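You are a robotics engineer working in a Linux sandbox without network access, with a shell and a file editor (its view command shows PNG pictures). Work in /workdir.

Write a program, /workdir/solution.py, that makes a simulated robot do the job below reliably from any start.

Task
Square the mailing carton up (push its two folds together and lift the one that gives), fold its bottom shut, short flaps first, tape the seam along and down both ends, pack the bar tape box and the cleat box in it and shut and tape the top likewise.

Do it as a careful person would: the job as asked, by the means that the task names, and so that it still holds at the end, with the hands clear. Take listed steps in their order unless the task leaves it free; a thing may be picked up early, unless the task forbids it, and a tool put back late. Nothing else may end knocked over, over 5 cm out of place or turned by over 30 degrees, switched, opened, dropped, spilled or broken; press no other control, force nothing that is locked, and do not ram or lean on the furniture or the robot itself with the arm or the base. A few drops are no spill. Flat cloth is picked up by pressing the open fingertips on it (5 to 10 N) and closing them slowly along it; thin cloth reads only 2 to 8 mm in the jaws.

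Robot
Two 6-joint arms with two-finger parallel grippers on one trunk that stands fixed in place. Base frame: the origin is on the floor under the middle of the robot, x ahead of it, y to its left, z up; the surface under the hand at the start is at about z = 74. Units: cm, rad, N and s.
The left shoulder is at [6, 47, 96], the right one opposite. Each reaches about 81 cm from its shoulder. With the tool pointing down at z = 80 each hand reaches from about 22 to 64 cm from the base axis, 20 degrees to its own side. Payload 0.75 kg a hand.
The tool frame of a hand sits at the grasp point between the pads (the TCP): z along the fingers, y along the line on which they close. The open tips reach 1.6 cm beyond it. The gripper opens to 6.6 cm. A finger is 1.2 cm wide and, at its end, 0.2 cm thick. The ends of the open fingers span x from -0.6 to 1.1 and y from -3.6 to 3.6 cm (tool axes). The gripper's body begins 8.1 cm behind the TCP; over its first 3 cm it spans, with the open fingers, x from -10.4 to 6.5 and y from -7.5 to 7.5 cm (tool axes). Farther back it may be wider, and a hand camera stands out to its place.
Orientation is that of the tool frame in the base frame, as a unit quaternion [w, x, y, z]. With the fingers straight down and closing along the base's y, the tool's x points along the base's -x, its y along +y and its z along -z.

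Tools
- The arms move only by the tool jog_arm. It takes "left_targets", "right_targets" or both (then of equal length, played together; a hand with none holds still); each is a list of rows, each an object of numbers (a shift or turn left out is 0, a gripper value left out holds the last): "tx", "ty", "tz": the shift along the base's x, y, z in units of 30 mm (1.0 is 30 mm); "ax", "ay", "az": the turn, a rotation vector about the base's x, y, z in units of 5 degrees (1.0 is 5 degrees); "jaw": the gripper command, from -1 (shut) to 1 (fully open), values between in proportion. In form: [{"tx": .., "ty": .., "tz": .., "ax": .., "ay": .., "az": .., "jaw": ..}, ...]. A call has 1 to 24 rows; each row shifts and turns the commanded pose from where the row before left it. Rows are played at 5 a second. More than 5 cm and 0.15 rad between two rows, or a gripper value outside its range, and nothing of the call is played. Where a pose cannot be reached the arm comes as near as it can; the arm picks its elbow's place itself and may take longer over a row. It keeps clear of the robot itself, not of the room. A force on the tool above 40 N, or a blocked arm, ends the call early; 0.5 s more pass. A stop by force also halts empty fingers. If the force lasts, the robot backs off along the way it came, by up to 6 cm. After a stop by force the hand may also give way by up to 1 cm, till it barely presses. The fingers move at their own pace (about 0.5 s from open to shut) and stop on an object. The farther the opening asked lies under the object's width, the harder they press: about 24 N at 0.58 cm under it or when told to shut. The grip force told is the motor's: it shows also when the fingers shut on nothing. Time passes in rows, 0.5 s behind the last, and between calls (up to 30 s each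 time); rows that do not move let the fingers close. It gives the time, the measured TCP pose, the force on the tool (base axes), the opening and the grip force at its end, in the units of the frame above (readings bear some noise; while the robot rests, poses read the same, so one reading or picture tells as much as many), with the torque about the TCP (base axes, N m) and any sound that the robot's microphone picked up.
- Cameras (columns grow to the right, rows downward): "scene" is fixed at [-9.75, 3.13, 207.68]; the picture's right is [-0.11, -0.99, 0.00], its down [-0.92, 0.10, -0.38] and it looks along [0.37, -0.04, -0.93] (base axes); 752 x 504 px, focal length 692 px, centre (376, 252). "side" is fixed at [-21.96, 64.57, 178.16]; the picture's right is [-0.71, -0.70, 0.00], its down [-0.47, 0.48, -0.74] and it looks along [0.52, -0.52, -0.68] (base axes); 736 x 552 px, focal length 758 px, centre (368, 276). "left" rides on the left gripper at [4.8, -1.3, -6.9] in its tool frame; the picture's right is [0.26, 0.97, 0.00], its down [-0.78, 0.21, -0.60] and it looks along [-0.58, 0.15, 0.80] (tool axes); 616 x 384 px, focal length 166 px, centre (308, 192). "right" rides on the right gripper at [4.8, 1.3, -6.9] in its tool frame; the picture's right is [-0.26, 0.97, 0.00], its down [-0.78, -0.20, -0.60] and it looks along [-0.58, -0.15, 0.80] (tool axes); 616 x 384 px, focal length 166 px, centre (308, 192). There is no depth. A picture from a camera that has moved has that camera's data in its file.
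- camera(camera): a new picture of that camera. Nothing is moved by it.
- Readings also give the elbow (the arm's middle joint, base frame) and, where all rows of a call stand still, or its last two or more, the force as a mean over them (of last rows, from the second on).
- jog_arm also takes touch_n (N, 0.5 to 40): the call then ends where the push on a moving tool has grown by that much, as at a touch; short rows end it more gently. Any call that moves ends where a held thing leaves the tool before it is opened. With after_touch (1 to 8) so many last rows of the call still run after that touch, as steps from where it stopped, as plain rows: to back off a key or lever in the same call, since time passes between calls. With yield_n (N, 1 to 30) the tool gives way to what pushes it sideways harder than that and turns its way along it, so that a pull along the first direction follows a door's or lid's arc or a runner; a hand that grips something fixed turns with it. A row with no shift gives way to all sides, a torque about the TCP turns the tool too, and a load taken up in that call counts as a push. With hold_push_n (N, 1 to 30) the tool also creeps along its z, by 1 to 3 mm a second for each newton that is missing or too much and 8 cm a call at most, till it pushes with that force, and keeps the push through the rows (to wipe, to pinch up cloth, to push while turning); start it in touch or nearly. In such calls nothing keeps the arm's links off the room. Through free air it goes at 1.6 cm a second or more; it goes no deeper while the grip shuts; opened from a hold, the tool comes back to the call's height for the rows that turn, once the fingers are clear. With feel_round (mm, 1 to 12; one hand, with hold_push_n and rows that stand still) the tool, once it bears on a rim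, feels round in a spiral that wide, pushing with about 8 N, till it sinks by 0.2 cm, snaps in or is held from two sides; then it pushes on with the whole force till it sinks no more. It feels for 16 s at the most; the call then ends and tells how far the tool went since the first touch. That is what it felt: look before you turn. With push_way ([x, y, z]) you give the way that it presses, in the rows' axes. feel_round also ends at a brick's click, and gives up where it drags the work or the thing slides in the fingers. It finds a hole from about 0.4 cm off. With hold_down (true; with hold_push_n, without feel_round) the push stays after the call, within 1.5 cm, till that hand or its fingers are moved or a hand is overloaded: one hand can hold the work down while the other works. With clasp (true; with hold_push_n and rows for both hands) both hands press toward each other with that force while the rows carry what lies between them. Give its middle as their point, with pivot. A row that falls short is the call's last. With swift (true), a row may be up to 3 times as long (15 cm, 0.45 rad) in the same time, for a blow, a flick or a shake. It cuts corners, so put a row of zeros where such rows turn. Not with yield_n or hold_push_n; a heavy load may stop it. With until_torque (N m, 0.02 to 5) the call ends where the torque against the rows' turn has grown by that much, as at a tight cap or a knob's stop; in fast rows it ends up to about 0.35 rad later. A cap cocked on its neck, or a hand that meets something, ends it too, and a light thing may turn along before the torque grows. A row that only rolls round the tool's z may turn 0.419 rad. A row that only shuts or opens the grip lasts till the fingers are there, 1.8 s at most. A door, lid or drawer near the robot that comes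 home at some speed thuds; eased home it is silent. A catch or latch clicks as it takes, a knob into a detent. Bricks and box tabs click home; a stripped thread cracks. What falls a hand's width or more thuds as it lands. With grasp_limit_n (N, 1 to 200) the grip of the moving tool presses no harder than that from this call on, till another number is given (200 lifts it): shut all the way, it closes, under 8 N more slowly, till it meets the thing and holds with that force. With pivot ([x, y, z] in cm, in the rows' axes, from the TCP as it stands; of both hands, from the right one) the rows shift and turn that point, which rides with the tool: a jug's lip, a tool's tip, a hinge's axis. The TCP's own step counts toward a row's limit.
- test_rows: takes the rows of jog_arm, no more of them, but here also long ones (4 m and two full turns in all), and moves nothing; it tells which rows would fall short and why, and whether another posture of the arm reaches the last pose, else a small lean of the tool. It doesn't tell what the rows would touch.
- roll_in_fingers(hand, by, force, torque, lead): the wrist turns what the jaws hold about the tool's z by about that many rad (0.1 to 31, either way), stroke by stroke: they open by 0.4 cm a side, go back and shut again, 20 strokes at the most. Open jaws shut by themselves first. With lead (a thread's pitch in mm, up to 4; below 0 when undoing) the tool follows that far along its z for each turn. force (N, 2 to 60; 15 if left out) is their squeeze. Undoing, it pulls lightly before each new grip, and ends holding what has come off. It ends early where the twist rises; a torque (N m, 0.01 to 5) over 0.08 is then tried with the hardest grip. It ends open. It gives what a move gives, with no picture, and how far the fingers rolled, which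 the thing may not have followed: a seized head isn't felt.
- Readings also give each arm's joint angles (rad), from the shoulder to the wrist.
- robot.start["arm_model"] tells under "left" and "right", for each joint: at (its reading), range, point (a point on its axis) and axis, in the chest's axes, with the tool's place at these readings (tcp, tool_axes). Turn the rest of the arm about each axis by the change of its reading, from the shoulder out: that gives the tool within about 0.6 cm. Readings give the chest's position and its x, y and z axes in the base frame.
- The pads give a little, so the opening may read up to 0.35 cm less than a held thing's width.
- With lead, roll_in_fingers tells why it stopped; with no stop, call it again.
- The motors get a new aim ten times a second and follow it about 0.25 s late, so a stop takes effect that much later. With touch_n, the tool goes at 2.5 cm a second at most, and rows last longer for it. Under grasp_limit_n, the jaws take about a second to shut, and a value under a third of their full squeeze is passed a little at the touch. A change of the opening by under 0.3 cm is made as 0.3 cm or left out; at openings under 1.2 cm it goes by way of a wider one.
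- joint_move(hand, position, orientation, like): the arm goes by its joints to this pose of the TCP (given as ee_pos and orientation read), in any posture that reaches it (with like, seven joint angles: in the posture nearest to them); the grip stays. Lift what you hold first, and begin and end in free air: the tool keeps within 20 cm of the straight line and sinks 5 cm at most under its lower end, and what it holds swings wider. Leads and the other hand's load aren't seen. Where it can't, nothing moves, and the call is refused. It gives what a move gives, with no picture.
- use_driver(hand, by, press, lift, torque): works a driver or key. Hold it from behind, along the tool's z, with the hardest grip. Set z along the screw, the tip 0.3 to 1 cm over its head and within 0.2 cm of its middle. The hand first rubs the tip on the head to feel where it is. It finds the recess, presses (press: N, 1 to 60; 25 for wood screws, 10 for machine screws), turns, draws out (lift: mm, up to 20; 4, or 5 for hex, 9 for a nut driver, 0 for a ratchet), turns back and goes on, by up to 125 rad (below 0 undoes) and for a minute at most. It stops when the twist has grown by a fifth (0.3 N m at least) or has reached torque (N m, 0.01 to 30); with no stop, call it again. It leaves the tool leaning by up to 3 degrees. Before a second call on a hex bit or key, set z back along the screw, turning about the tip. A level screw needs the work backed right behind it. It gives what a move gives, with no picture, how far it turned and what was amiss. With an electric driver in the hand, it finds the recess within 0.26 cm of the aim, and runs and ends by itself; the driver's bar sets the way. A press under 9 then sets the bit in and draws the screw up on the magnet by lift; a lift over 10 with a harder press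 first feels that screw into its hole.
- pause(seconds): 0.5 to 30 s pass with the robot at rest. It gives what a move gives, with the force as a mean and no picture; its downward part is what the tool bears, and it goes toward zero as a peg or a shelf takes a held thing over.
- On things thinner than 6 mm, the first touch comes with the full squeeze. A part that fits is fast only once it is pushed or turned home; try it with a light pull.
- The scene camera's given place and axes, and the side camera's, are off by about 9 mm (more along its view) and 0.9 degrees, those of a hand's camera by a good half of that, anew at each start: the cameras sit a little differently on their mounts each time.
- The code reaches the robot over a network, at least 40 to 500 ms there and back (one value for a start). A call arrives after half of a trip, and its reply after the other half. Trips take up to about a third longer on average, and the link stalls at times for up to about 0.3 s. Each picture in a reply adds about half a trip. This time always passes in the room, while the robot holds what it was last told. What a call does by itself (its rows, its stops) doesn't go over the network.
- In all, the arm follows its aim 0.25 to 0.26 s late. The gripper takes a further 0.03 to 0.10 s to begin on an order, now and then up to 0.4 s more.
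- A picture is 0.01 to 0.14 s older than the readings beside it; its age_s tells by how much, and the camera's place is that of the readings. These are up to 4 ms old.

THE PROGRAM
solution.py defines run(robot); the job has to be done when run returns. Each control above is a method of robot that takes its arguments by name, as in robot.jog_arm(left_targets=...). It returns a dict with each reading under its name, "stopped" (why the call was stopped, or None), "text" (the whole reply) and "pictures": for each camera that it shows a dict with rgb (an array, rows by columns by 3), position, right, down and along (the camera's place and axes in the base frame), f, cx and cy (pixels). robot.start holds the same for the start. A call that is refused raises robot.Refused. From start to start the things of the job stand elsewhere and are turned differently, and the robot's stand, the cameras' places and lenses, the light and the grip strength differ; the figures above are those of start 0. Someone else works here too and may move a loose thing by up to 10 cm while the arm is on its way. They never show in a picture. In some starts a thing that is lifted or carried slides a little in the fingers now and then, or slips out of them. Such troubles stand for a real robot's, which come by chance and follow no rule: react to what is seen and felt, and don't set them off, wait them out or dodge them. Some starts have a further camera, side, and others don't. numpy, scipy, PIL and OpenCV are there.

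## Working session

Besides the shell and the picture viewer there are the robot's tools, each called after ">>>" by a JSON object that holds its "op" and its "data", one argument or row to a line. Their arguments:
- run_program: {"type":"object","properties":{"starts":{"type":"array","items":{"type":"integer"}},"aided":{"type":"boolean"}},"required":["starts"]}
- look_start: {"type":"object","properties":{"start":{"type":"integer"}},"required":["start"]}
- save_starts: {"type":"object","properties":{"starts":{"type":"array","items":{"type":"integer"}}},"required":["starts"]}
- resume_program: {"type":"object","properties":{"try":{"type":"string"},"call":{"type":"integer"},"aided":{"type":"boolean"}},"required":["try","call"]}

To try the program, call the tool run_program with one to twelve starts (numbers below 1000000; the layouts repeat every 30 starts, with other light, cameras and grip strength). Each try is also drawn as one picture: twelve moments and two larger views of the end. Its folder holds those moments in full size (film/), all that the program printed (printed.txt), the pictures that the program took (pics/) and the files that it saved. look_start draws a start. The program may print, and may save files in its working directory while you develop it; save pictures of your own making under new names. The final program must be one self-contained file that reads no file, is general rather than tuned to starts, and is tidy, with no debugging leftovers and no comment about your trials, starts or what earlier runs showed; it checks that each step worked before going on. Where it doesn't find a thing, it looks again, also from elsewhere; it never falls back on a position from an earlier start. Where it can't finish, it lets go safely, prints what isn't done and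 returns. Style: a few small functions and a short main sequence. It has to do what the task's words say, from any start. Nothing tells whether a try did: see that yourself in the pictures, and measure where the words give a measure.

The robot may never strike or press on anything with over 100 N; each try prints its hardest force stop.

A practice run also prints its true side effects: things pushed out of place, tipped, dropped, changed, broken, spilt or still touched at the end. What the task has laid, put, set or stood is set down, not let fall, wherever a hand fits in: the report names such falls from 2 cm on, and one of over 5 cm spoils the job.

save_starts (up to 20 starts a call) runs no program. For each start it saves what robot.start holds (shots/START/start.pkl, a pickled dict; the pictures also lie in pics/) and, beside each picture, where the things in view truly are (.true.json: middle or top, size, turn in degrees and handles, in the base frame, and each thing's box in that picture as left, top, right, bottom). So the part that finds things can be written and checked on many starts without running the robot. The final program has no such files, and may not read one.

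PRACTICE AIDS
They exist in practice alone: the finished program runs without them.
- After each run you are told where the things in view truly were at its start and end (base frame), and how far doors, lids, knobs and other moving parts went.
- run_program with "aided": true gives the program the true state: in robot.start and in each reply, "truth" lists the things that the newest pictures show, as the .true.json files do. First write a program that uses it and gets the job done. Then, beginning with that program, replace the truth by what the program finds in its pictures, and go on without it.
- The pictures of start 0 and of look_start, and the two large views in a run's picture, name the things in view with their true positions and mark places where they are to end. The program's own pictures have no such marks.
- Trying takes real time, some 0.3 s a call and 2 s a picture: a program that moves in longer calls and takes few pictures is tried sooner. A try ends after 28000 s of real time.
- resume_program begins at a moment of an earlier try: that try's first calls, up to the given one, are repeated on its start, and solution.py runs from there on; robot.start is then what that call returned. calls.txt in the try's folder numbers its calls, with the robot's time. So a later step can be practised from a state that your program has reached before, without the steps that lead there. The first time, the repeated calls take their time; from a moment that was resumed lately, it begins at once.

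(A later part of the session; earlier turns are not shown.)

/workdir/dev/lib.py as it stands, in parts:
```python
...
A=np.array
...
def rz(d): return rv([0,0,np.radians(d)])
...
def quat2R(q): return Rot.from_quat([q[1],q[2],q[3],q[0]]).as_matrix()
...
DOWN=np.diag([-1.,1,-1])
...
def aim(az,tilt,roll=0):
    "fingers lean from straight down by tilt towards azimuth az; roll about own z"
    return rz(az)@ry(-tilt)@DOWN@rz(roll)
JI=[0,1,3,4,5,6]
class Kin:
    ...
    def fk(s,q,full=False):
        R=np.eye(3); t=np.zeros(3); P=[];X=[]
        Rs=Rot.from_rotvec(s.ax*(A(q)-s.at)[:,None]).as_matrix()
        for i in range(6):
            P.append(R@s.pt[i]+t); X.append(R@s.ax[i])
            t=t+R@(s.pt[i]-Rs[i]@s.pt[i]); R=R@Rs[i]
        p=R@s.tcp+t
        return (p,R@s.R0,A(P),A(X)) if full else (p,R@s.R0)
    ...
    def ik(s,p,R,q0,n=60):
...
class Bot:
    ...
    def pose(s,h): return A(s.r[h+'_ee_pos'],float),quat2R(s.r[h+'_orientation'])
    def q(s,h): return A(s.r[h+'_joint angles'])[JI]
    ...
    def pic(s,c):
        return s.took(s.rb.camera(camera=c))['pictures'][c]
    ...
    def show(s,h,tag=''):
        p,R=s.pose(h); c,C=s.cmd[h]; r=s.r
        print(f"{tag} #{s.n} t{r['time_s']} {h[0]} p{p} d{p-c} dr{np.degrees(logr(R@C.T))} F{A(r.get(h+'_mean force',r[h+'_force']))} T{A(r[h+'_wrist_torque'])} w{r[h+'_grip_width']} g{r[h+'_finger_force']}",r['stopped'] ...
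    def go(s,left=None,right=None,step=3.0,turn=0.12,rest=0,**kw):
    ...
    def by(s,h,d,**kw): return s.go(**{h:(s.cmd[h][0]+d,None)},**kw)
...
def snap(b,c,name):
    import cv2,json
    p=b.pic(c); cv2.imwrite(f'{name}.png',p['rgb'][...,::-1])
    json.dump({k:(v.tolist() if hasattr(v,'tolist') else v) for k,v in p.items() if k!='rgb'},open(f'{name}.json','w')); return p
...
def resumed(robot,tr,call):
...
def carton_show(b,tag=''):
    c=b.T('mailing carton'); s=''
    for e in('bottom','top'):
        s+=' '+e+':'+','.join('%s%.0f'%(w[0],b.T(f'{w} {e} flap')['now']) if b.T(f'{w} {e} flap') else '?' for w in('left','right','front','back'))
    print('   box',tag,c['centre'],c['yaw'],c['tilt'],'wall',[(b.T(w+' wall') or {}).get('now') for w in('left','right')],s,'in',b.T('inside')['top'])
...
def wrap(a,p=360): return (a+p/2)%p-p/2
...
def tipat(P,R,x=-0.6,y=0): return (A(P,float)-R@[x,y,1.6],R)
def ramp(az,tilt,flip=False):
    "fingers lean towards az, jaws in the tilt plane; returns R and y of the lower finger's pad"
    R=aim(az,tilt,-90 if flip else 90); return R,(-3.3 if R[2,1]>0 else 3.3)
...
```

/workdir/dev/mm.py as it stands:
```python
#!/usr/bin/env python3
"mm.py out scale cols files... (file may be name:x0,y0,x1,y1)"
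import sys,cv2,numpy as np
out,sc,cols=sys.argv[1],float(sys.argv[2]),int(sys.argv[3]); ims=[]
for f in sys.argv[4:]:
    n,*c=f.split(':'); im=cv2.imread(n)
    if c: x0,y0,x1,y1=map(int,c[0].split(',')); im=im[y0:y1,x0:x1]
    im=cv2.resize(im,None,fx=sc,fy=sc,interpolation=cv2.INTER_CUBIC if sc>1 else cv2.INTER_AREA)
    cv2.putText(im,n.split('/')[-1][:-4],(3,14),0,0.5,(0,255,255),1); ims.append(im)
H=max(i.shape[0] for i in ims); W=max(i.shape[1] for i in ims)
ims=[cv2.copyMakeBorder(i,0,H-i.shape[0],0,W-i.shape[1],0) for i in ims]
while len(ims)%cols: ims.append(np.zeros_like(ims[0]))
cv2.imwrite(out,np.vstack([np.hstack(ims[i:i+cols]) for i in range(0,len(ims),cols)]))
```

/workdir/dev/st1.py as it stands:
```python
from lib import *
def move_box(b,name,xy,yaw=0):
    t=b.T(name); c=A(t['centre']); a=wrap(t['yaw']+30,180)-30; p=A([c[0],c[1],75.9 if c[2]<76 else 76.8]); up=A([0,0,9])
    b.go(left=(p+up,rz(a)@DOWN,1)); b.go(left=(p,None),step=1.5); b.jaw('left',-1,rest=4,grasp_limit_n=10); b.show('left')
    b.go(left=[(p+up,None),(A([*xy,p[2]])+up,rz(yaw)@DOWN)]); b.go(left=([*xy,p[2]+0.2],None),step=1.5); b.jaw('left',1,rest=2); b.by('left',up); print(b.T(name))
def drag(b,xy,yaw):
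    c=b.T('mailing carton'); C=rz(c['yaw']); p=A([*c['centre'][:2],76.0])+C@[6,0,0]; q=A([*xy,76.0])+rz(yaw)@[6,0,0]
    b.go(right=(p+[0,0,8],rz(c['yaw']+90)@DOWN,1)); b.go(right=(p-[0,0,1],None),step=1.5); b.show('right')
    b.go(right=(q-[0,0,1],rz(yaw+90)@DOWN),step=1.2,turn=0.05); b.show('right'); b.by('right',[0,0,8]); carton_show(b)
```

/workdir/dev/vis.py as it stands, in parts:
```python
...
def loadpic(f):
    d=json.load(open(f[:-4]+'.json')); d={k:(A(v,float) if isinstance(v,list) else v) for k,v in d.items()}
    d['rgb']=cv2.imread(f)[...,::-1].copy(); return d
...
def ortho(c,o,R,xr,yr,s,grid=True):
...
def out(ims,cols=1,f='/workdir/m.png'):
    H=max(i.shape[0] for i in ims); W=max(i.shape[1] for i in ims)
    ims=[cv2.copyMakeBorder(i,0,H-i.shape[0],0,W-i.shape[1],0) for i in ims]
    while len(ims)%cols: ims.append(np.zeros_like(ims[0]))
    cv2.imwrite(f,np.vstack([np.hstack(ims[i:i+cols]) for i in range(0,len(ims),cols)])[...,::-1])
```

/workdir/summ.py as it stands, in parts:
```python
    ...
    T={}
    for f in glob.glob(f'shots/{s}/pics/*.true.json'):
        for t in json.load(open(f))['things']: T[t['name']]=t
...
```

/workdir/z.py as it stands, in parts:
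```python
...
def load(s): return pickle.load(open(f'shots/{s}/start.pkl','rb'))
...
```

```bash
cd /workdir; d=$(dev/last); cut -c1-200 $d/log.txt; python dev/mm.py m.png 1 3 $d/u30.png:250,130,650,450 $d/u90.png:250,130,650,450 $d/s90.png:250,130,650,450
```

```text
[[ 1.    0.02 -0.02]
 [ 0.03 -0.71  0.71]
 [-0.   -0.71 -0.71]] 3.3
 #23 t53.8 r p[ 34.63 -30.72  85.71] d[-0.28 -0.01  0.25] dr[-0.94  1.91  2.03] F[ 6.6  0.3 -2.9] T[0.   0.01 0.21] w6.61 g0.0  
[0.08 0.21 2.28 1.   0.97 2.43]
 #25 t59.5 l p[44.53 -0.31 76.99] d[0.17 0.15 1.89] dr[-1.03  0.94 -0.28] F[-7.3  9.5 16.7] T[ 0.32 -0.33  0.17] w6.53 g0.0  
 #26 t61.6 r p[ 34.53 -30.71  77.49] d[-0.38  0.    0.73] dr[-0.94  1.86  1.26] F[-1.9 -1.3  3.8] T[0.03 0.06 0.08] w6.61 g0.0  
 #27 t64.3 r p[ 34.85 -26.85  77.22] d[ 0.15 -2.13  0.36] dr[-1.61  2.24 -1.18] F[-10.2 -19.2  15.4] T[-0.72  0.08  0.  ] w6.61 g0.0  
   box  [44.0, -4.8, 74.2] -89.0 0 wall [2.0, None]  bottom:l0,?,f0,b-1 top:l-0,?,f0,b0 in [39.6, -4.9, 81.4]
 #29 t66.7 r p[ 34.86 -26.09  79.76] d[-0.69 -1.4  -0.95] dr[-2.57  3.7   0.05] F[-4.1 -8.9 -8.5] T[-0.32 -0.08 -0.22] w6.61 g0.6  
   box  [44.0, -4.8, 74.2] -89.0 0 wall [2.0, None]  bottom:l0,?,f0,b-2 top:l-0,?,f0,b0 in [40.0, -3.8, 82.2]
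   box released [44.0, -4.8, 74.2] -89.0 0 wall [2.0, None]  bottom:l0,?,f0,b-1 top:l-0,?,f0,b0 in [40.0, -4.5, 81.3]
 #35 t74.7 r p[ 34.52 -30.65  77.38] d[-0.39  0.06  0.62] dr[-0.83  1.82  1.36] F[-3.2  0.3  4.6] T[0.04 0.04 0.04] w6.61 g0.1  
 #36 t77.4 r p[ 34.72 -26.5   77.22] d[ 0.02 -1.78  0.36] dr[-1.46  2.58 -0.8 ] F[ -9.5 -18.5  12.2] T[-0.74  0.03 -0.06] w6.58 g0.0  
   box  [44.0, -4.8, 74.2] -89.0 0 wall [2.0, None]  bottom:l0,?,f0,b-1 top:l-0,?,f0,b0 in [40.0, -4.5, 81.4]
 #38 t80.5 r p[ 36.46 -25.59  81.36] d[-0.92 -0.97 -1.  ] dr[-2.21  3.8   0.71] F[-4.1 -5.2 -9.3] T[-0.11 -0.03 -0.21] w6.61 g0.0  
   box  [44.0, -4.8, 74.2] -89.0 0 wall [2.0, None]  bottom:l0,?,f0,b-3 top:l-0,?,f0,b0 in [40.5, -3.5, 82.7]
   box released [44.0, -4.8, 74.2] -89.0 0 wall [2.0, None]  bottom:l0,?,f-0,b-1 top:l-0,?,f0,b0 in [40.3, -4.5, 81.3]
 #44 t88.5 r p[ 34.59 -30.66  77.43] d[-0.32  0.05  0.67] dr[-0.94  1.86  1.26] F[-2.8 -0.1  4.3] T[0.07 0.12 0.08] w6.61 g0.1  
 #45 t91.2 r p[ 34.67 -26.43  77.22] d[-0.03 -1.71  0.36] dr[-1.61  2.49 -0.59] F[ -9.9 -16.   13.2] T[-0.55  0.08  0.04] w6.61 g0.1  
   box  [44.0, -4.8, 74.2] -89.0 0 wall [2.0, None]  bottom:l0,?,f-0,b-2 top:l-0,?,f0,b0 in [40.3, -4.5, 81.4]
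 #47 t94.7 r p[ 39.16 -25.48  82.69] d[-0.53 -0.94 -0.27] dr[-1.97  2.47  0.65] F[-9.7 -8.3  0.1] T[-0.14 -0.06 -0.16] w6.61 g0.4  
   box  [44.0, -4.8, 74.2] -89.0 0 wall [2.0, None]  bottom:l0,?,f-0,b-3 top:l-0,?,f0,b0 in [41.3, -3.6, 83.1]
   box released [44.0, -4.8, 74.2] -89.0 0 wall [2.0, None]  bottom:l0,?,f0,b-1 top:l-0,?,f0,b0 in [41.0, -4.9, 81.3]
```

View /workdir/m.png

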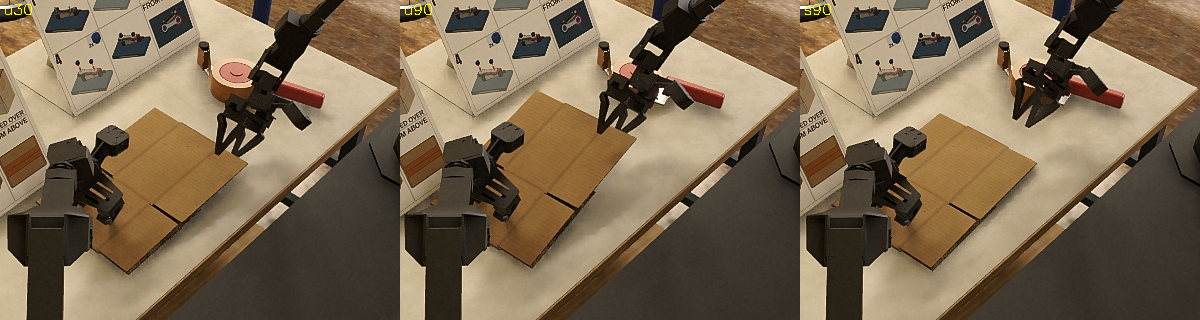

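```bash
cd /workdir
python - <<'E'
import sys; sys.path.insert(0,'dev')
from vis import *
import glob
ims=[]
for s in range(30):
    c=loadpic(f'shots/{s}/pics/000_scene.png'); sc=2.2
    im=ortho(c,A([0,0,74.]),np.array([[0,1,0],[-1,0,0],[0,0,1.]]),(-55,75),(5,90),sc,False).copy()
    T={}
    for f in glob.glob(f'shots/{s}/pics/*.true.json'):
        for t in json.load(open(f))['things']: T[t['name']]=t
    px=lambda p:(int((-p[1]+55)*sc),int((90-p[0])*sc))
    for n,t in T.items():
        if 'leaflet' in n:
            R=rz(t['yaw']); P=[A(t['centre'])+R@[a*t['size'][0]/2,b*t['size'][1]/2,0] for a,b in((1,1),(1,-1),(-1,-1),(-1,1))]
            cv2.polylines(im,[A([px(p) for p in P])],True,(255,0,255),1)
    for x in(30,40,50,60):
        for y in(-20,0,20): cv2.circle(im,px((x,y)),1,(0,0,255),-1)
    cv2.putText(im,str(s),(2,12),0,0.5,(255,255,0),1); ims.append(im)
out(ims,5)
E
```

```text
(no output)
```

View /workdir/m.png

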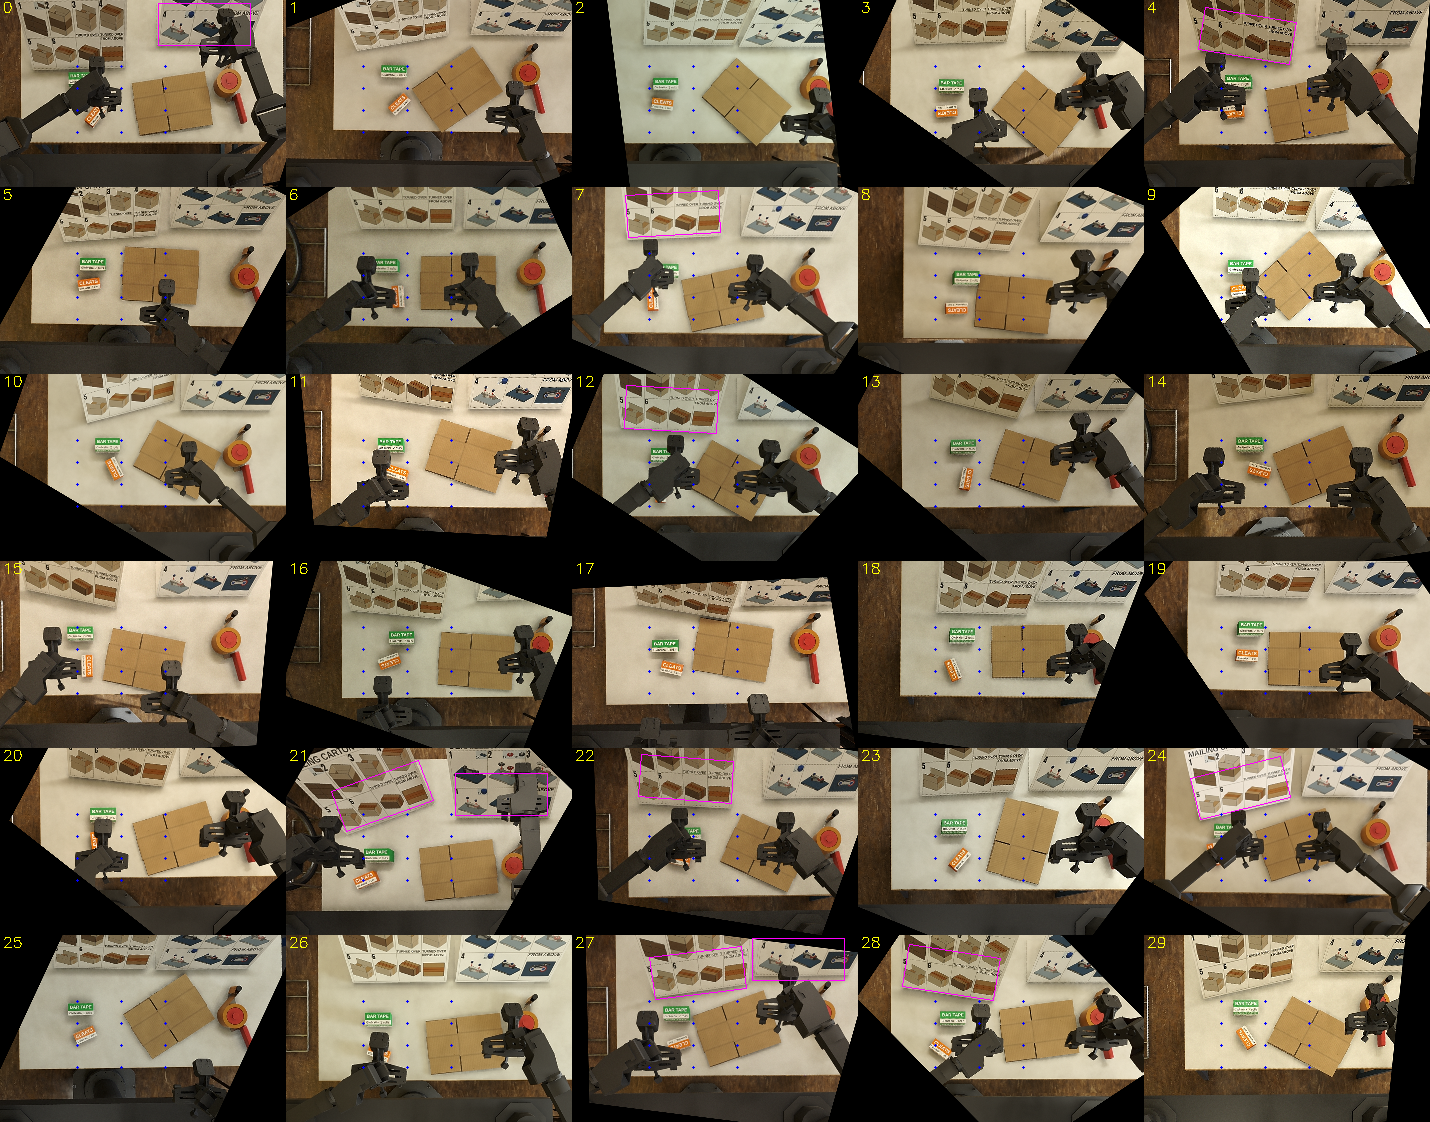

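```bash
cd /workdir; cat >> dev/st1.py <<'E'
def cframe(b):
    b.pic('scene'); f=b.T('front top flap'); c=b.T('inside'); C=rz(c['yaw']); o=A(c['top'])+C@[0,4.5,0]; o[2]=74
    return o,C,c['yaw']
def drag2(b,xy,yaw,dz=-0.3):
    o,C,y0=cframe(b); p=o+C@[6,0,2]; q=A([*xy,74.0])+rz(yaw)@[6,0,2]
    a=wrap(y0+90+(yaw-y0)/2,180)-(yaw-y0)/2
    b.go(right=(p+[0,0,6],rz(a)@DOWN,1)); b.go(right=(p+[0,0,dz],None),step=1.5); b.show('right')
    b.go(right=(q+[0,0,dz],rz(a+yaw-y0)@DOWN),step=1.2,turn=0.08); b.show('right'); b.by('right',[0,0,8]); print(cframe(b)[::2])
E
cat > solution.py <<'E'
import sys; sys.path.insert(0,'/workdir/dev')
from st1 import *
@main
def run(robot,B):
    b=resumed(robot,'010',19); B.append(b)
    drag2(b,(33,-6),-5)
    o,C,yaw=cframe(b); W=lambda X,Y,z:o+C@[X,Y,z]
    RR=aim(yaw+90,47,-90); yy=0.2*np.sign(-RR[2,1])
    Rr=lambda X,Y,z: tipat(W(X,Y,z),RR,0,yy)
    b.go(right=([38,-28,88],DOWN,-1)); b.go(right=Rr(2,-15,6)); print(b.q('right'))
    RL=aim(yaw-90,5)
    b.go(left=(*tipat(W(0,13,8),RL),1)); b.go(left=tipat(W(0,13,-0.8),RL),step=1.5); b.show('left')
    b.go(right=Rr(2,-15,-1.0),step=1.0,rest=2); b.show('right'); z0=b.pose('right')[0][2]; snap(b,'right','r0'); print('call',b.n)
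    for h in (0.3,0.5,0.7,0.9):
        for i in range(4):
            e=z0+h-b.pose('right')[0][2]
            if abs(e)<0.06: break
            b.by('right',[0,0,e+0.1*np.sign(e)],rest=2); b.show('right')
        b.by('right',C@[0,5,0],step=0.7); b.show('right','in'); snap(b,'right',f'r{h}'); b.pic('scene'); carton_show(b)
        b.by('right',C@[0,2,0],step=0.7); b.show('right','in'); b.pic('scene'); carton_show(b)
        if b.T('left wall')['now']>3: break
        b.by('right',C@[0,-7,0],step=1.5); b.show('right','out')
    snap(b,'side','s')
E
```

```text
(no output)
```

>>> {"op": "resume_program", "data": {
  "try": "010_start0",
  "call": 19,
  "aided": true
}}

```text
start 0: the program ran to its end; ended at 63 s after 9 calls; force stops 0; side effects: none; picture: runs/020_start0/film.png
truly, at the start (base frame, cm): mailing carton middle [41.3, -16.9, 74.2], turned -82.0 degrees; bar tape box middle [52.0, 17.0, 76.5], turned -90.0 degrees; mailing carton inside top [36.9, -17.6, 81.3], turned -82.0 degrees; cleat box middle [36.8, 11.1, 75.5], turned -38.0 degrees; mailing carton back wall middle [43.4, -30.7, 75.1], turned to 178.0 degrees (shut 90.0, open 0.0); mailing carton back top flap middle [52.0, -29.5, 75.1], turned to 0.0 degrees (shut 90.0, open 0.0); mailing carton back bottom flap middle [34.9, -32.0, 75.1], turned to 0.0 degrees (shut 90.0, open 0.0); red tape gun middle [47.2, -49.8, 76.9], turned 15.0 degrees; mailing carton front top flap middle [49.9, -15.6, 74.2], turned to 0.0 degrees (shut 90.0, open 0.0); mailing carton left wall middle [40.9, -13.9, 74.8], turned to 2.0 degrees (shut 90.0, open 0.0); mailing carton left top flap middle [49.1, -12.7, 74.8], turned to 0.0 degrees (shut 90.0, open 0.0); mailing carton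 front bottom flap middle [32.8, -18.2, 74.2], turned to 0.0 degrees (shut 90.0, open 0.0); mailing carton left bottom flap middle [32.8, -15.1, 74.8], turned to 0.0 degrees (shut 90.0, open 0.0); derailleur leaflet middle [78.9, -38.0, 87.3], turned -90.0 degrees
truly, at the end (base frame, cm): mailing carton middle [39.3, 0.0, 74.2], turned -63.0 degrees; bar tape box middle [47.1, 36.2, 76.5], turned 1.0 degrees; mailing carton inside top [35.4, -2.1, 81.3], turned -63.0 degrees; cleat box middle [33.3, 36.2, 75.5], turned -1.0 degrees; mailing carton back bottom flap middle [38.0, -16.4, 75.1], turned to 0.0 degrees (shut 90.0, open 0.0); mailing carton front bottom flap middle [31.7, -4.0, 74.2], turned to 0.0 degrees (shut 90.0, open 0.0); mailing carton left bottom flap middle [30.6, -1.1, 74.8], turned to 0.0 degrees (shut 90.0, open 0.0); mailing carton right bottom flap middle [39.7, -18.9, 74.4], turned to -0.0 degrees (shut 90.0, open 0.0); mailing carton back wall middle [45.7, -12.5, 75.1], turned to 178.0 degrees (shut 90.0, open 0.0); mailing carton left wall middle [38.0, 2.6, 74.8], turned to 2.0 degrees (shut 90.0, open 0.0); mailing carton back top flap middle [53.4, -8.6, 75.1], turned to 0.0 degrees (shut 90.0, open 0.0); mailing carton front top flap middle [47.0, 3.9, 74.2], turned to 0.0 degrees (shut 90.0, open 0.0); mailing carton left top flap middle [45.3, 6.4, 74.8], turned to 0.0 degrees (shut 90.0, open 0.0); carton leaflet middle [68.0, 18.4, 87.3], turned -89.0 degrees; red tape gun middle [47.2, -49.8, 76.9], turned 15.0 degrees
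truly, parts that move: mailing carton back wall turns from 90 (shut) to 0 (open) degrees: 178 at the start, 178 to 178 on the way, 178 at the end; mailing carton back top flap turns from 90 (shut) to 0 (open) degrees: 0 at the start, 0 to 0 on the way, 0 at the end; mailing carton back bottom flap turns from 90 (shut) to 0 (open) degrees: 0 at the start, 0 to 0 on the way, 0 at the end; mailing carton front top flap turns from 90 (shut) to 0 (open) degrees: 0 at the start, 0 to 0 on the way, 0 at the end; mailing carton left wall turns from 90 (shut) to 0 (open) degrees: 2 at the start, 2 to 2 on the way, 2 at the end; mailing carton left top flap turns from 90 (shut) to 0 (open) degrees: 0 at the start, 0 to 0 on the way, 0 at the end; mailing carton front bottom flap turns from 90 (shut) to 0 (open) degrees: 0 at the start, 0 to 0 on the way, 0 at the end; mailing carton left bottom flap turns from 90 (shut) to 0 (open) degrees: 0 at the start, 0 to 0 on the way, 0 at the end
```

```bash
cd /workdir; d=$(dev/last); cut -c1-200 $d/log.txt; python dev/mm.py m.png 1.3 3 $d/s.png:250,130,650,450 $d/r0.png:100,60,500,380 $d/r0.3.png:100,60,500,380
```

```text
 #22 t47.3 r p[ 43.75 -10.74  76.78] d[-0.06 -0.2   1.08] dr[ 0.13 -1.03 -0.05] F[-1.9 -2.7 12.1] T[-0.44  0.18 -0.1 ] w6.61 g0.1  
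 #23 t52.2 r p[40.55 -7.8  76.84] d[ 1.57 -1.28  1.14] dr[ 0.89 -0.12 -1.97] F[-2.4 -6.6 11.3] T[-0.21 -0.33 -0.21] w6.61 g0.0  
(array([39.41, -0.06, 74.  ]), -63.0)
SHORT right row 16 (row 16: the arm would meet the robot's body; short by 0.8 cm and 0.07 rad)
[ 1.27  0.33  2.22 -1.4   0.57  0.78]
UNREACH left [51.45  7.48 83.65] [ 0.69  1.22  0.26  0.08  1.68 -1.86] 5.491240543428431
STOPPED [ WARN:0@0.007] global loadsave.cpp:275 findDecoder imread_('/workdir/runs/020_start0/s.png'): can't open/read file: check file path/integrity
Traceback (most recent call last):
  File "/workdir/dev/mm.py", line 7, in <module>
    if c: x0,y0,x1,y1=map(int,c[0].split(',')); im=im[y0:y1,x0:x1]
                                                   ~~^^^^^^^^^^^^^
TypeError: 'NoneType' object is not subscriptable
```

View /workdir/m.png

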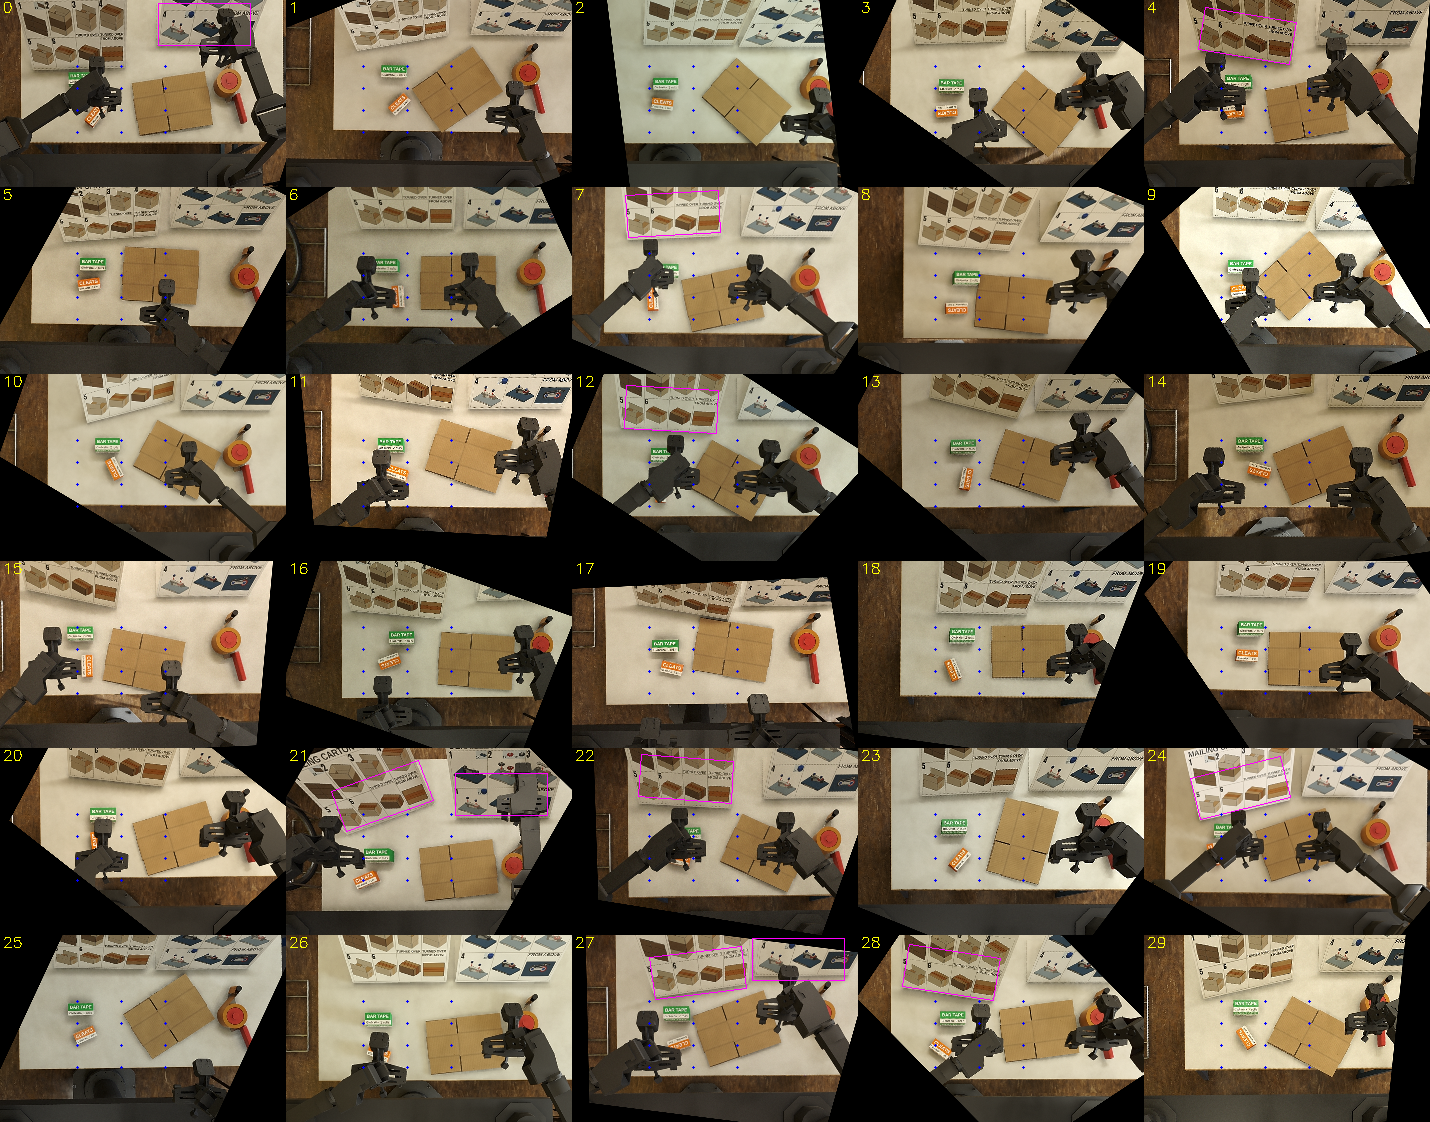

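```bash
cd /workdir
python - <<'E'
s=open('dev/mm.py').read()
s=s.replace("im=cv2.imread(n)\n","im=cv2.imread(n)\n    if im is None: continue\n").replace("H=max(i.shape[0]","ims=ims or [np.zeros((8,8,3),'u1')]; cols=min(cols,len(ims))\nH=max(i.shape[0]")
open('dev/mm.py','w').write(s)
E
cat >> dev/st1.py <<'E'
def settle_z(b,h,z,tol=0.07):
    for i in range(4):
        e=z-b.pose(h)[0][2]
        if abs(e)<tol: break
        b.by(h,[0,0,e+0.1*np.sign(e)],rest=2); b.show(h,'z')
E
cat > solution.py <<'E'
import sys; sys.path.insert(0,'/workdir/dev')
from st1 import *
@main
def run(robot,B):
    b=resumed(robot,'010',19); B.append(b)
    o,C,yaw=cframe(b); W=lambda X,Y,z:o+C@[X,Y,z]
    RL,yl=ramp(yaw+90,40,False); L=lambda X,Y,z: tipat(W(X,Y,z),RL,0,yl*1.06)
    RR,yr=ramp(yaw+180,50,True); Rr=lambda X,Y,z: tipat(W(X,Y,z),RR,0,yr*1.06)
    b.go(right=([38,-30,92],DOWN)); b.go(right=(*Rr(27,-7,5),1))
    b.go(left=([36,5,92],DOWN,1)); b.go(left=L(1,-14,4)); print(b.q('left'))
    b.go(left=L(1,-14,-1.0),step=1.0,rest=2); b.show('left'); z0=b.pose('left')[0][2]; print('call',b.n)
    settle_z(b,'left',z0+0.6); snap(b,'left','l0')
    b.by('left',C@[0,3.0,0],step=0.6); b.show('left','in'); snap(b,'left','l1'); carton_show(b)
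    b.by('left',[0,0,-2.2],step=0.6,rest=2); b.show('left','press'); snap(b,'left','l2'); carton_show(b); print('dz',b.pose('left')[0][2]-z0)
    o,C,yaw=cframe(b)
    b.go(right=Rr(27,-7,-0.6),step=1.5); b.show('right')
    b.go(right=Rr(22.3,-7,-0.5),step=0.7); b.show('right'); b.pic('scene'); carton_show(b)
    for z in(1.5,3,4.5):
        b.go(right=Rr(22-z*0.2,-7,z),step=0.7); b.show('right'); snap(b,'left',f'l3'); b.pic('scene'); carton_show(b)
    snap(b,'side','s'); print('call',b.n)
    b.go(right=Rr(27,-7,3)); b.pic('scene'); carton_show(b)
E
```

```text
(no output)
```

>>> {"op": "resume_program", "data": {
  "try": "010_start0",
  "call": 19,
  "aided": true
}}

```text
start 0: the program ran to its end; ended at 90 s after 32 calls; force stops 0; side effects: none; picture: runs/021_start0/film.png
truly, at the start (base frame, cm): mailing carton middle [41.3, -16.9, 74.2], turned -82.0 degrees; bar tape box middle [52.0, 17.0, 76.5], turned -90.0 degrees; mailing carton inside top [36.9, -17.6, 81.3], turned -82.0 degrees; cleat box middle [36.8, 11.1, 75.5], turned -38.0 degrees; mailing carton back wall middle [43.4, -30.7, 75.1], turned to 178.0 degrees (shut 90.0, open 0.0); mailing carton back top flap middle [52.0, -29.5, 75.1], turned to 0.0 degrees (shut 90.0, open 0.0); mailing carton back bottom flap middle [34.9, -32.0, 75.1], turned to 0.0 degrees (shut 90.0, open 0.0); red tape gun middle [47.2, -49.8, 76.9], turned 15.0 degrees; mailing carton front top flap middle [49.9, -15.6, 74.2], turned to 0.0 degrees (shut 90.0, open 0.0); mailing carton left wall middle [40.9, -13.9, 74.8], turned to 2.0 degrees (shut 90.0, open 0.0); mailing carton left top flap middle [49.1, -12.7, 74.8], turned to 0.0 degrees (shut 90.0, open 0.0); mailing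 carton front bottom flap middle [32.8, -18.2, 74.2], turned to 0.0 degrees (shut 90.0, open 0.0); mailing carton left bottom flap middle [32.8, -15.1, 74.8], turned to 0.0 degrees (shut 90.0, open 0.0); derailleur leaflet middle [78.9, -38.0, 87.3], turned -90.0 degrees
truly, at the end (base frame, cm): mailing carton middle [44.9, -4.8, 74.2], turned -86.0 degrees; bar tape box middle [47.1, 36.2, 76.5], turned 1.0 degrees; mailing carton inside top [40.4, -5.1, 81.4], turned -86.0 degrees; cleat box middle [33.3, 36.2, 75.5], turned -1.0 degrees; mailing carton front bottom flap middle [36.3, -5.4, 74.2], turned to 0.2 degrees (shut 90.0, open 0.0); mailing carton left bottom flap middle [36.4, -2.4, 74.8], turned to 0.2 degrees (shut 90.0, open 0.0); mailing carton left wall middle [44.7, -1.8, 74.8], turned to 2.0 degrees (shut 90.0, open 0.0); mailing carton right bottom flap middle [37.9, -22.4, 74.5], turned to 1.1 degrees (shut 90.0, open 0.0); mailing carton back bottom flap middle [37.3, -19.4, 75.1], turned to -1.2 degrees (shut 90.0, open 0.0); mailing carton right wall middle [46.1, -21.8, 74.4], turned to 2.0 degrees (shut 90.0, open 0.0); mailing carton back wall middle [45.9, -18.8, 75.1], turned to 178.0 degrees (shut 90.0, open 0.0); mailing carton left top flap middle [52.9, -1.2, 74.8], turned to 0.3 degrees (shut 90.0, open 0.0); mailing carton front top flap middle [53.5, -4.2, 74.2], turned to -0.0 degrees (shut 90.0, open 0.0); red tape gun middle [47.2, -49.8, 76.9], turned 15.0 degrees; mailing carton back top flap middle [54.5, -18.1, 75.0], turned to 0.7 degrees (shut 90.0, open 0.0); derailleur leaflet middle [78.9, -38.0, 87.3], turned -90.0 degrees
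truly, parts that move: mailing carton back wall turns from 90 (shut) to 0 (open) degrees: 178 at the start, 178 to 178 on the way, 178 at the end; mailing carton back top flap turns from 90 (shut) to 0 (open) degrees: 0 at the start, 0 to 0.7 on the way, 0.7 at the end; mailing carton back bottom flap turns from 90 (shut) to 0 (open) degrees: 0 at the start, -1.7 to 0 on the way, -1.2 at the end; mailing carton front top flap turns from 90 (shut) to 0 (open) degrees: 0 at the start, 0 to 0 on the way, -0 at the end; mailing carton left wall turns from 90 (shut) to 0 (open) degrees: 2 at the start, 2 to 2 on the way, 2 at the end; mailing carton left top flap turns from 90 (shut) to 0 (open) degrees: 0 at the start, 0 to 0.3 on the way, 0.3 at the end; mailing carton front bottom flap turns from 90 (shut) to 0 (open) degrees: 0 at the start, -3.4 to 0.2 on the way, 0.2 at the end; mailing carton left bottom flap turns from 90 (shut) to 0 (open) degrees: 0 at the start, 0 to 3.7 on the way, 0.2 at the end
```

```bash
cd /workdir; d=$(dev/last); cut -c1-200 $d/log.txt; python dev/mm.py m.png 1 4 $d/s.png:300,180,600,440 $d/l1.png:170,60,470,320 $d/l2.png:170,60,470,320 $d/l3.png:170,60,470,320
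```

```text
[ 1.33  0.9   1.1  -0.74  1.12  0.14]
 #26 t63.0 l p[31.11 -5.21 77.23] d[-0.18  0.76  0.76] dr[ 0.71  1.09 -0.44] F[-3.66 10.11 10.42] T[ 0.22  0.38 -0.23] w6.55 g0.0  
call 26
z #27 t64.5 l p[31.1  -5.21 77.24] d[-0.19  0.76  0.07] dr[ 0.71  1.09 -0.44] F[-1.44  3.67  6.  ] T[-0.02  0.16 -0.11] w6.55 g0.1  
z #28 t66.0 l p[31.1  -5.2  77.25] d[-0.19  0.77 -0.61] dr[ 0.73  1.17 -0.26] F[ 1.24 -4.53 -0.41] T[-0.16 -0.08 -0.04] w6.55 g0.0  
z #29 t67.5 l p[30.99 -5.05 77.27] d[-0.3   0.92 -1.27] dr[ 1.33  1.64 -0.3 ] F[ 1.85 -7.8  -4.03] T[-0.13 -0.04 -0.05] w6.58 g0.1  
z #30 t69.0 l p[30.98 -5.01 77.73] d[-0.31  0.96 -1.47] dr[ 1.46  1.62 -0.16] F[  2.96 -12.    -5.75] T[-0.14 -0.04 -0.04] w6.61 g0.0  
in #32 t71.4 l p[33.7  -4.98 78.79] d[-0.59  0.89 -0.41] dr[ 1.08  1.53 -0.3 ] F[-3.3  9.8  1.1] T[ 0.03 -0.05  0.1 ] w6.61 g0.0  
   box  [43.5, -4.6, 74.2] -88.0 0 wall [2.0, None]  bottom:l0,r-0,f0,b0 top:l0,?,f0,b0 in [39.1, -4.7, 81.3]
press #34 t74.0 l p[33.99 -5.6  78.23] d[-0.3   0.27  1.23] dr[ 0.16  0.93 -0.82] F[-4.97 10.84 13.17] T[ 0.22  0.28 -0.04] w6.5 g0.0  
   box  [43.9, -5.0, 74.2] -88.0 0 wall [2.0, None]  bottom:l0,r-0,f-0,b0 top:l0,?,f0,b0 in [39.4, -5.2, 81.3]
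dz 1.0
 #37 t76.8 r p[ 37.11 -31.21  77.6 ] d[-0.7   0.04  0.49] dr[-0.85  1.82  1.38] F[-5.5 -0.3  3. ] T[0.05 0.04 0.02] w6.61 g0.0  
 #38 t79.0 r p[ 37.46 -27.56  77.27] d[-0.18 -1.01  0.06] dr[-1.25  1.58  0.26] F[-4.9 -6.1  2.7] T[-0.06 -0.02  0.19] w6.61 g0.0  
   box  [43.9, -5.0, 74.2] -88.0 0 wall [2.0, None]  bottom:l0,r-0,f-0,b0 top:l0,?,f0,b0 in [39.5, -5.2, 81.4]
 #40 t81.0 r p[ 37.73 -27.44  78.28] d[ 0.11 -1.49 -0.93] dr[-1.88  2.36 -0.89] F[  3.2  -6.9 -11.9] T[-0.04 -0.13 -0.05] w6.61 g0.0  
   box  [43.9, -4.9, 76.2] -87.0 8 wall [2.0, None]  bottom:l4,r-0,f-3,b-1 top:l0,?,f0,b0 in [38.5, -5.2, 82.7]
 #43 t83.5 r p[ 38.07 -27.29  79.95] d[ 0.46 -1.64 -0.76] dr[-1.98  1.99 -1.18] F[  3.9  -7.  -10.6] T[-0.29 -0.27 -0.14] w6.61 g0.1  
   box  [42.9, -4.6, 79.9] -85.0 26 wall [2.0, None]  bottom:l4,r-0,f-3,b-1 top:l0,?,f0,b0 in [35.7, -5.2, 84.4]
 #46 t86.3 r p[ 38.17 -27.16  81.28] d[ 0.57 -1.81 -0.93] dr[-2.24  1.93 -1.34] F[  8.   -6.1 -13.5] T[-0.3  -0.29 -0.08] w6.61 g0.2  
   box  [41.8, -4.4, 82.0] -84.0 37 wall [2.0, None]  bottom:l4,r-0,f-3,b-2 top:l0,?,f0,b0 in [33.9, -5.2, 85.0]
call 49
   box  [44.9, -4.8, 74.2] -86.0 0 wall [2.0, None]  bottom:l0,r-0,f0,b-1 top:l0,?,f-0,b1 in [40.4, -5.1, 81.4]
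```

View /workdir/m.png

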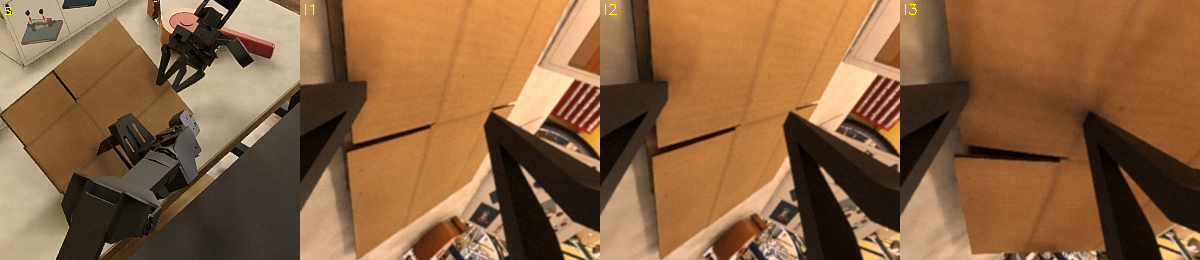

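```bash
cd /workdir; cat > dev/fric.py <<'E'
import sys; sys.path.insert(0,'/workdir/dev')
from lib import *
import glob
D={'left':[],'right':[]}; seen=set()
for f in sorted(glob.glob('/workdir/runs/0[12]*/log.pkl')):
    L=[r for r in pickle.load(open(f,'rb')) if 'time_s' in r]
    for a,r in zip(L,L[1:]):
        for h in D:
            key=(h,r['time_s'],tuple(r[h+'_ee_pos']))
            if key in seen or r['stopped'] or any('out of reach' in k for k in r): continue
            seen.add(key)
            q=A(r[h+'_joint angles'])[JI]; qa=A(a[h+'_joint angles'])[JI]
            if r[h+'_ee_pos'][2]<80.5 or np.abs(q-qa).max()<0.02: continue
            qm,e0=KIN[h].ik(A(r[h+'_ee_pos']),quat2R(r[h+'_orientation']),q); qc,e=KIN[h].ik(*r['cmd'][h],q)
            if e<0.1 and np.abs(qc-qm).max()<0.1: D[h].append(np.r_[q-qa,qc-qm,qm-q])
for h in D:
    d=A(D[h]); print(h,len(d),'model',d[:,12:].mean(0)*1e3,d[:,12:].std(0)*1e3)
    for j in range(6):
        up=d[d[:,j]>0.03,6+j]*1e3; dn=d[d[:,j]<-0.03,6+j]*1e3
        print(j,'up',np.percentile(up,[20,50,80]) if len(up) else '',len(up),'dn',np.percentile(dn,[20,50,80]) if len(dn) else '',len(dn))
E
python dev/fric.py
```

```text
left 19 model [ 0.15 -0.08  0.25  0.11 -0.78  0.23] [0.5  0.77 1.74 1.35 1.71 1.05]
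0 up [10.06 12.97 14.63] 10 dn [ 8.7  11.24 31.17] 3
1 up [-1.42  3.15 17.76] 11 dn [-9.36 -8.75 11.37] 7
2 up [-8.   -6.63 -5.27] 2 dn [-27.63 -19.08  -4.56] 11
3 up [-21.91  -7.46  28.77] 6 dn [-29.52 -22.57  -7.9 ] 3
4 up [-42.11 -26.73  -6.28] 11 dn [-34.42 -27.43 -10.92] 7
5 up [12.87 24.92 27.18] 3 dn [-6.24 11.67 12.51] 10
right 47 model [-0.32  0.17  0.08 -0.04  0.19 -0.28] [0.78 0.89 1.11 1.24 1.28 1.4 ]
0 up [ 5.05 10.18 16.49] 12 dn [-10.56  -5.15   0.5 ] 20
1 up [-5.11 -2.51  7.8 ] 7 dn [-18.54 -14.98  -0.33] 24
2 up [-5.59  9.92 25.68] 19 dn [-8.06 -5.41 -0.86] 12
3 up [ 2.33 51.83 67.47] 10 dn [-5.68  7.65 62.42] 13
4 up [-26.39 -19.2    1.17] 18 dn [-32.22 -19.89   4.48] 16
5 up [-54.12  -3.34  24.57] 22 dn [-72.46 -11.6   -2.15] 19
```

```bash
cd /workdir; cat > solution.py <<'E'
import sys; sys.path.insert(0,'/workdir/dev')
from st1 import *
@main
def run(robot,B):
    b=Bot(robot); B.append(b); rng=np.random.default_rng(1); out=[]
    K={h:Kin(robot.start['arm_model'][h]) for h in KIN}
    for (x,y,z,az,t,r) in [(40,25,95,0,0,0),(38,16,92,-45,30,0),(45,18,92,-60,50,60),(35,35,100,-30,20,-40),(42,14,100,-50,65,0),(30,25,92,0,10,30)]:
        Q={}
        for h,s in(('left',1),('right',-1)):
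            Q[h],e=K[h].ik(A([x,s*y,z]),aim(s*az,t,s*r),b.q(h))
        for k in range(2):
            sg=rng.choice([-1,1],6)
            for m in(1,-1):
                b.go(**{h:[K[h].fk(Q[h]-m*sg*A([.06,.06,.08,.12,.12,.12])),K[h].fk(Q[h])] for h in K},step=2,turn=0.1,rest=2)
                for h in K:
                    qm,_=K[h].ik(*b.pose(h),b.q(h)); out.append((h,m*sg,Q[h],qm,b.q(h),b.r[h+'_mean force'],b.r[h+'_wrist_torque']))
    pickle.dump(out,open('fr.pkl','wb'))
E
```

```text
(no output)
```

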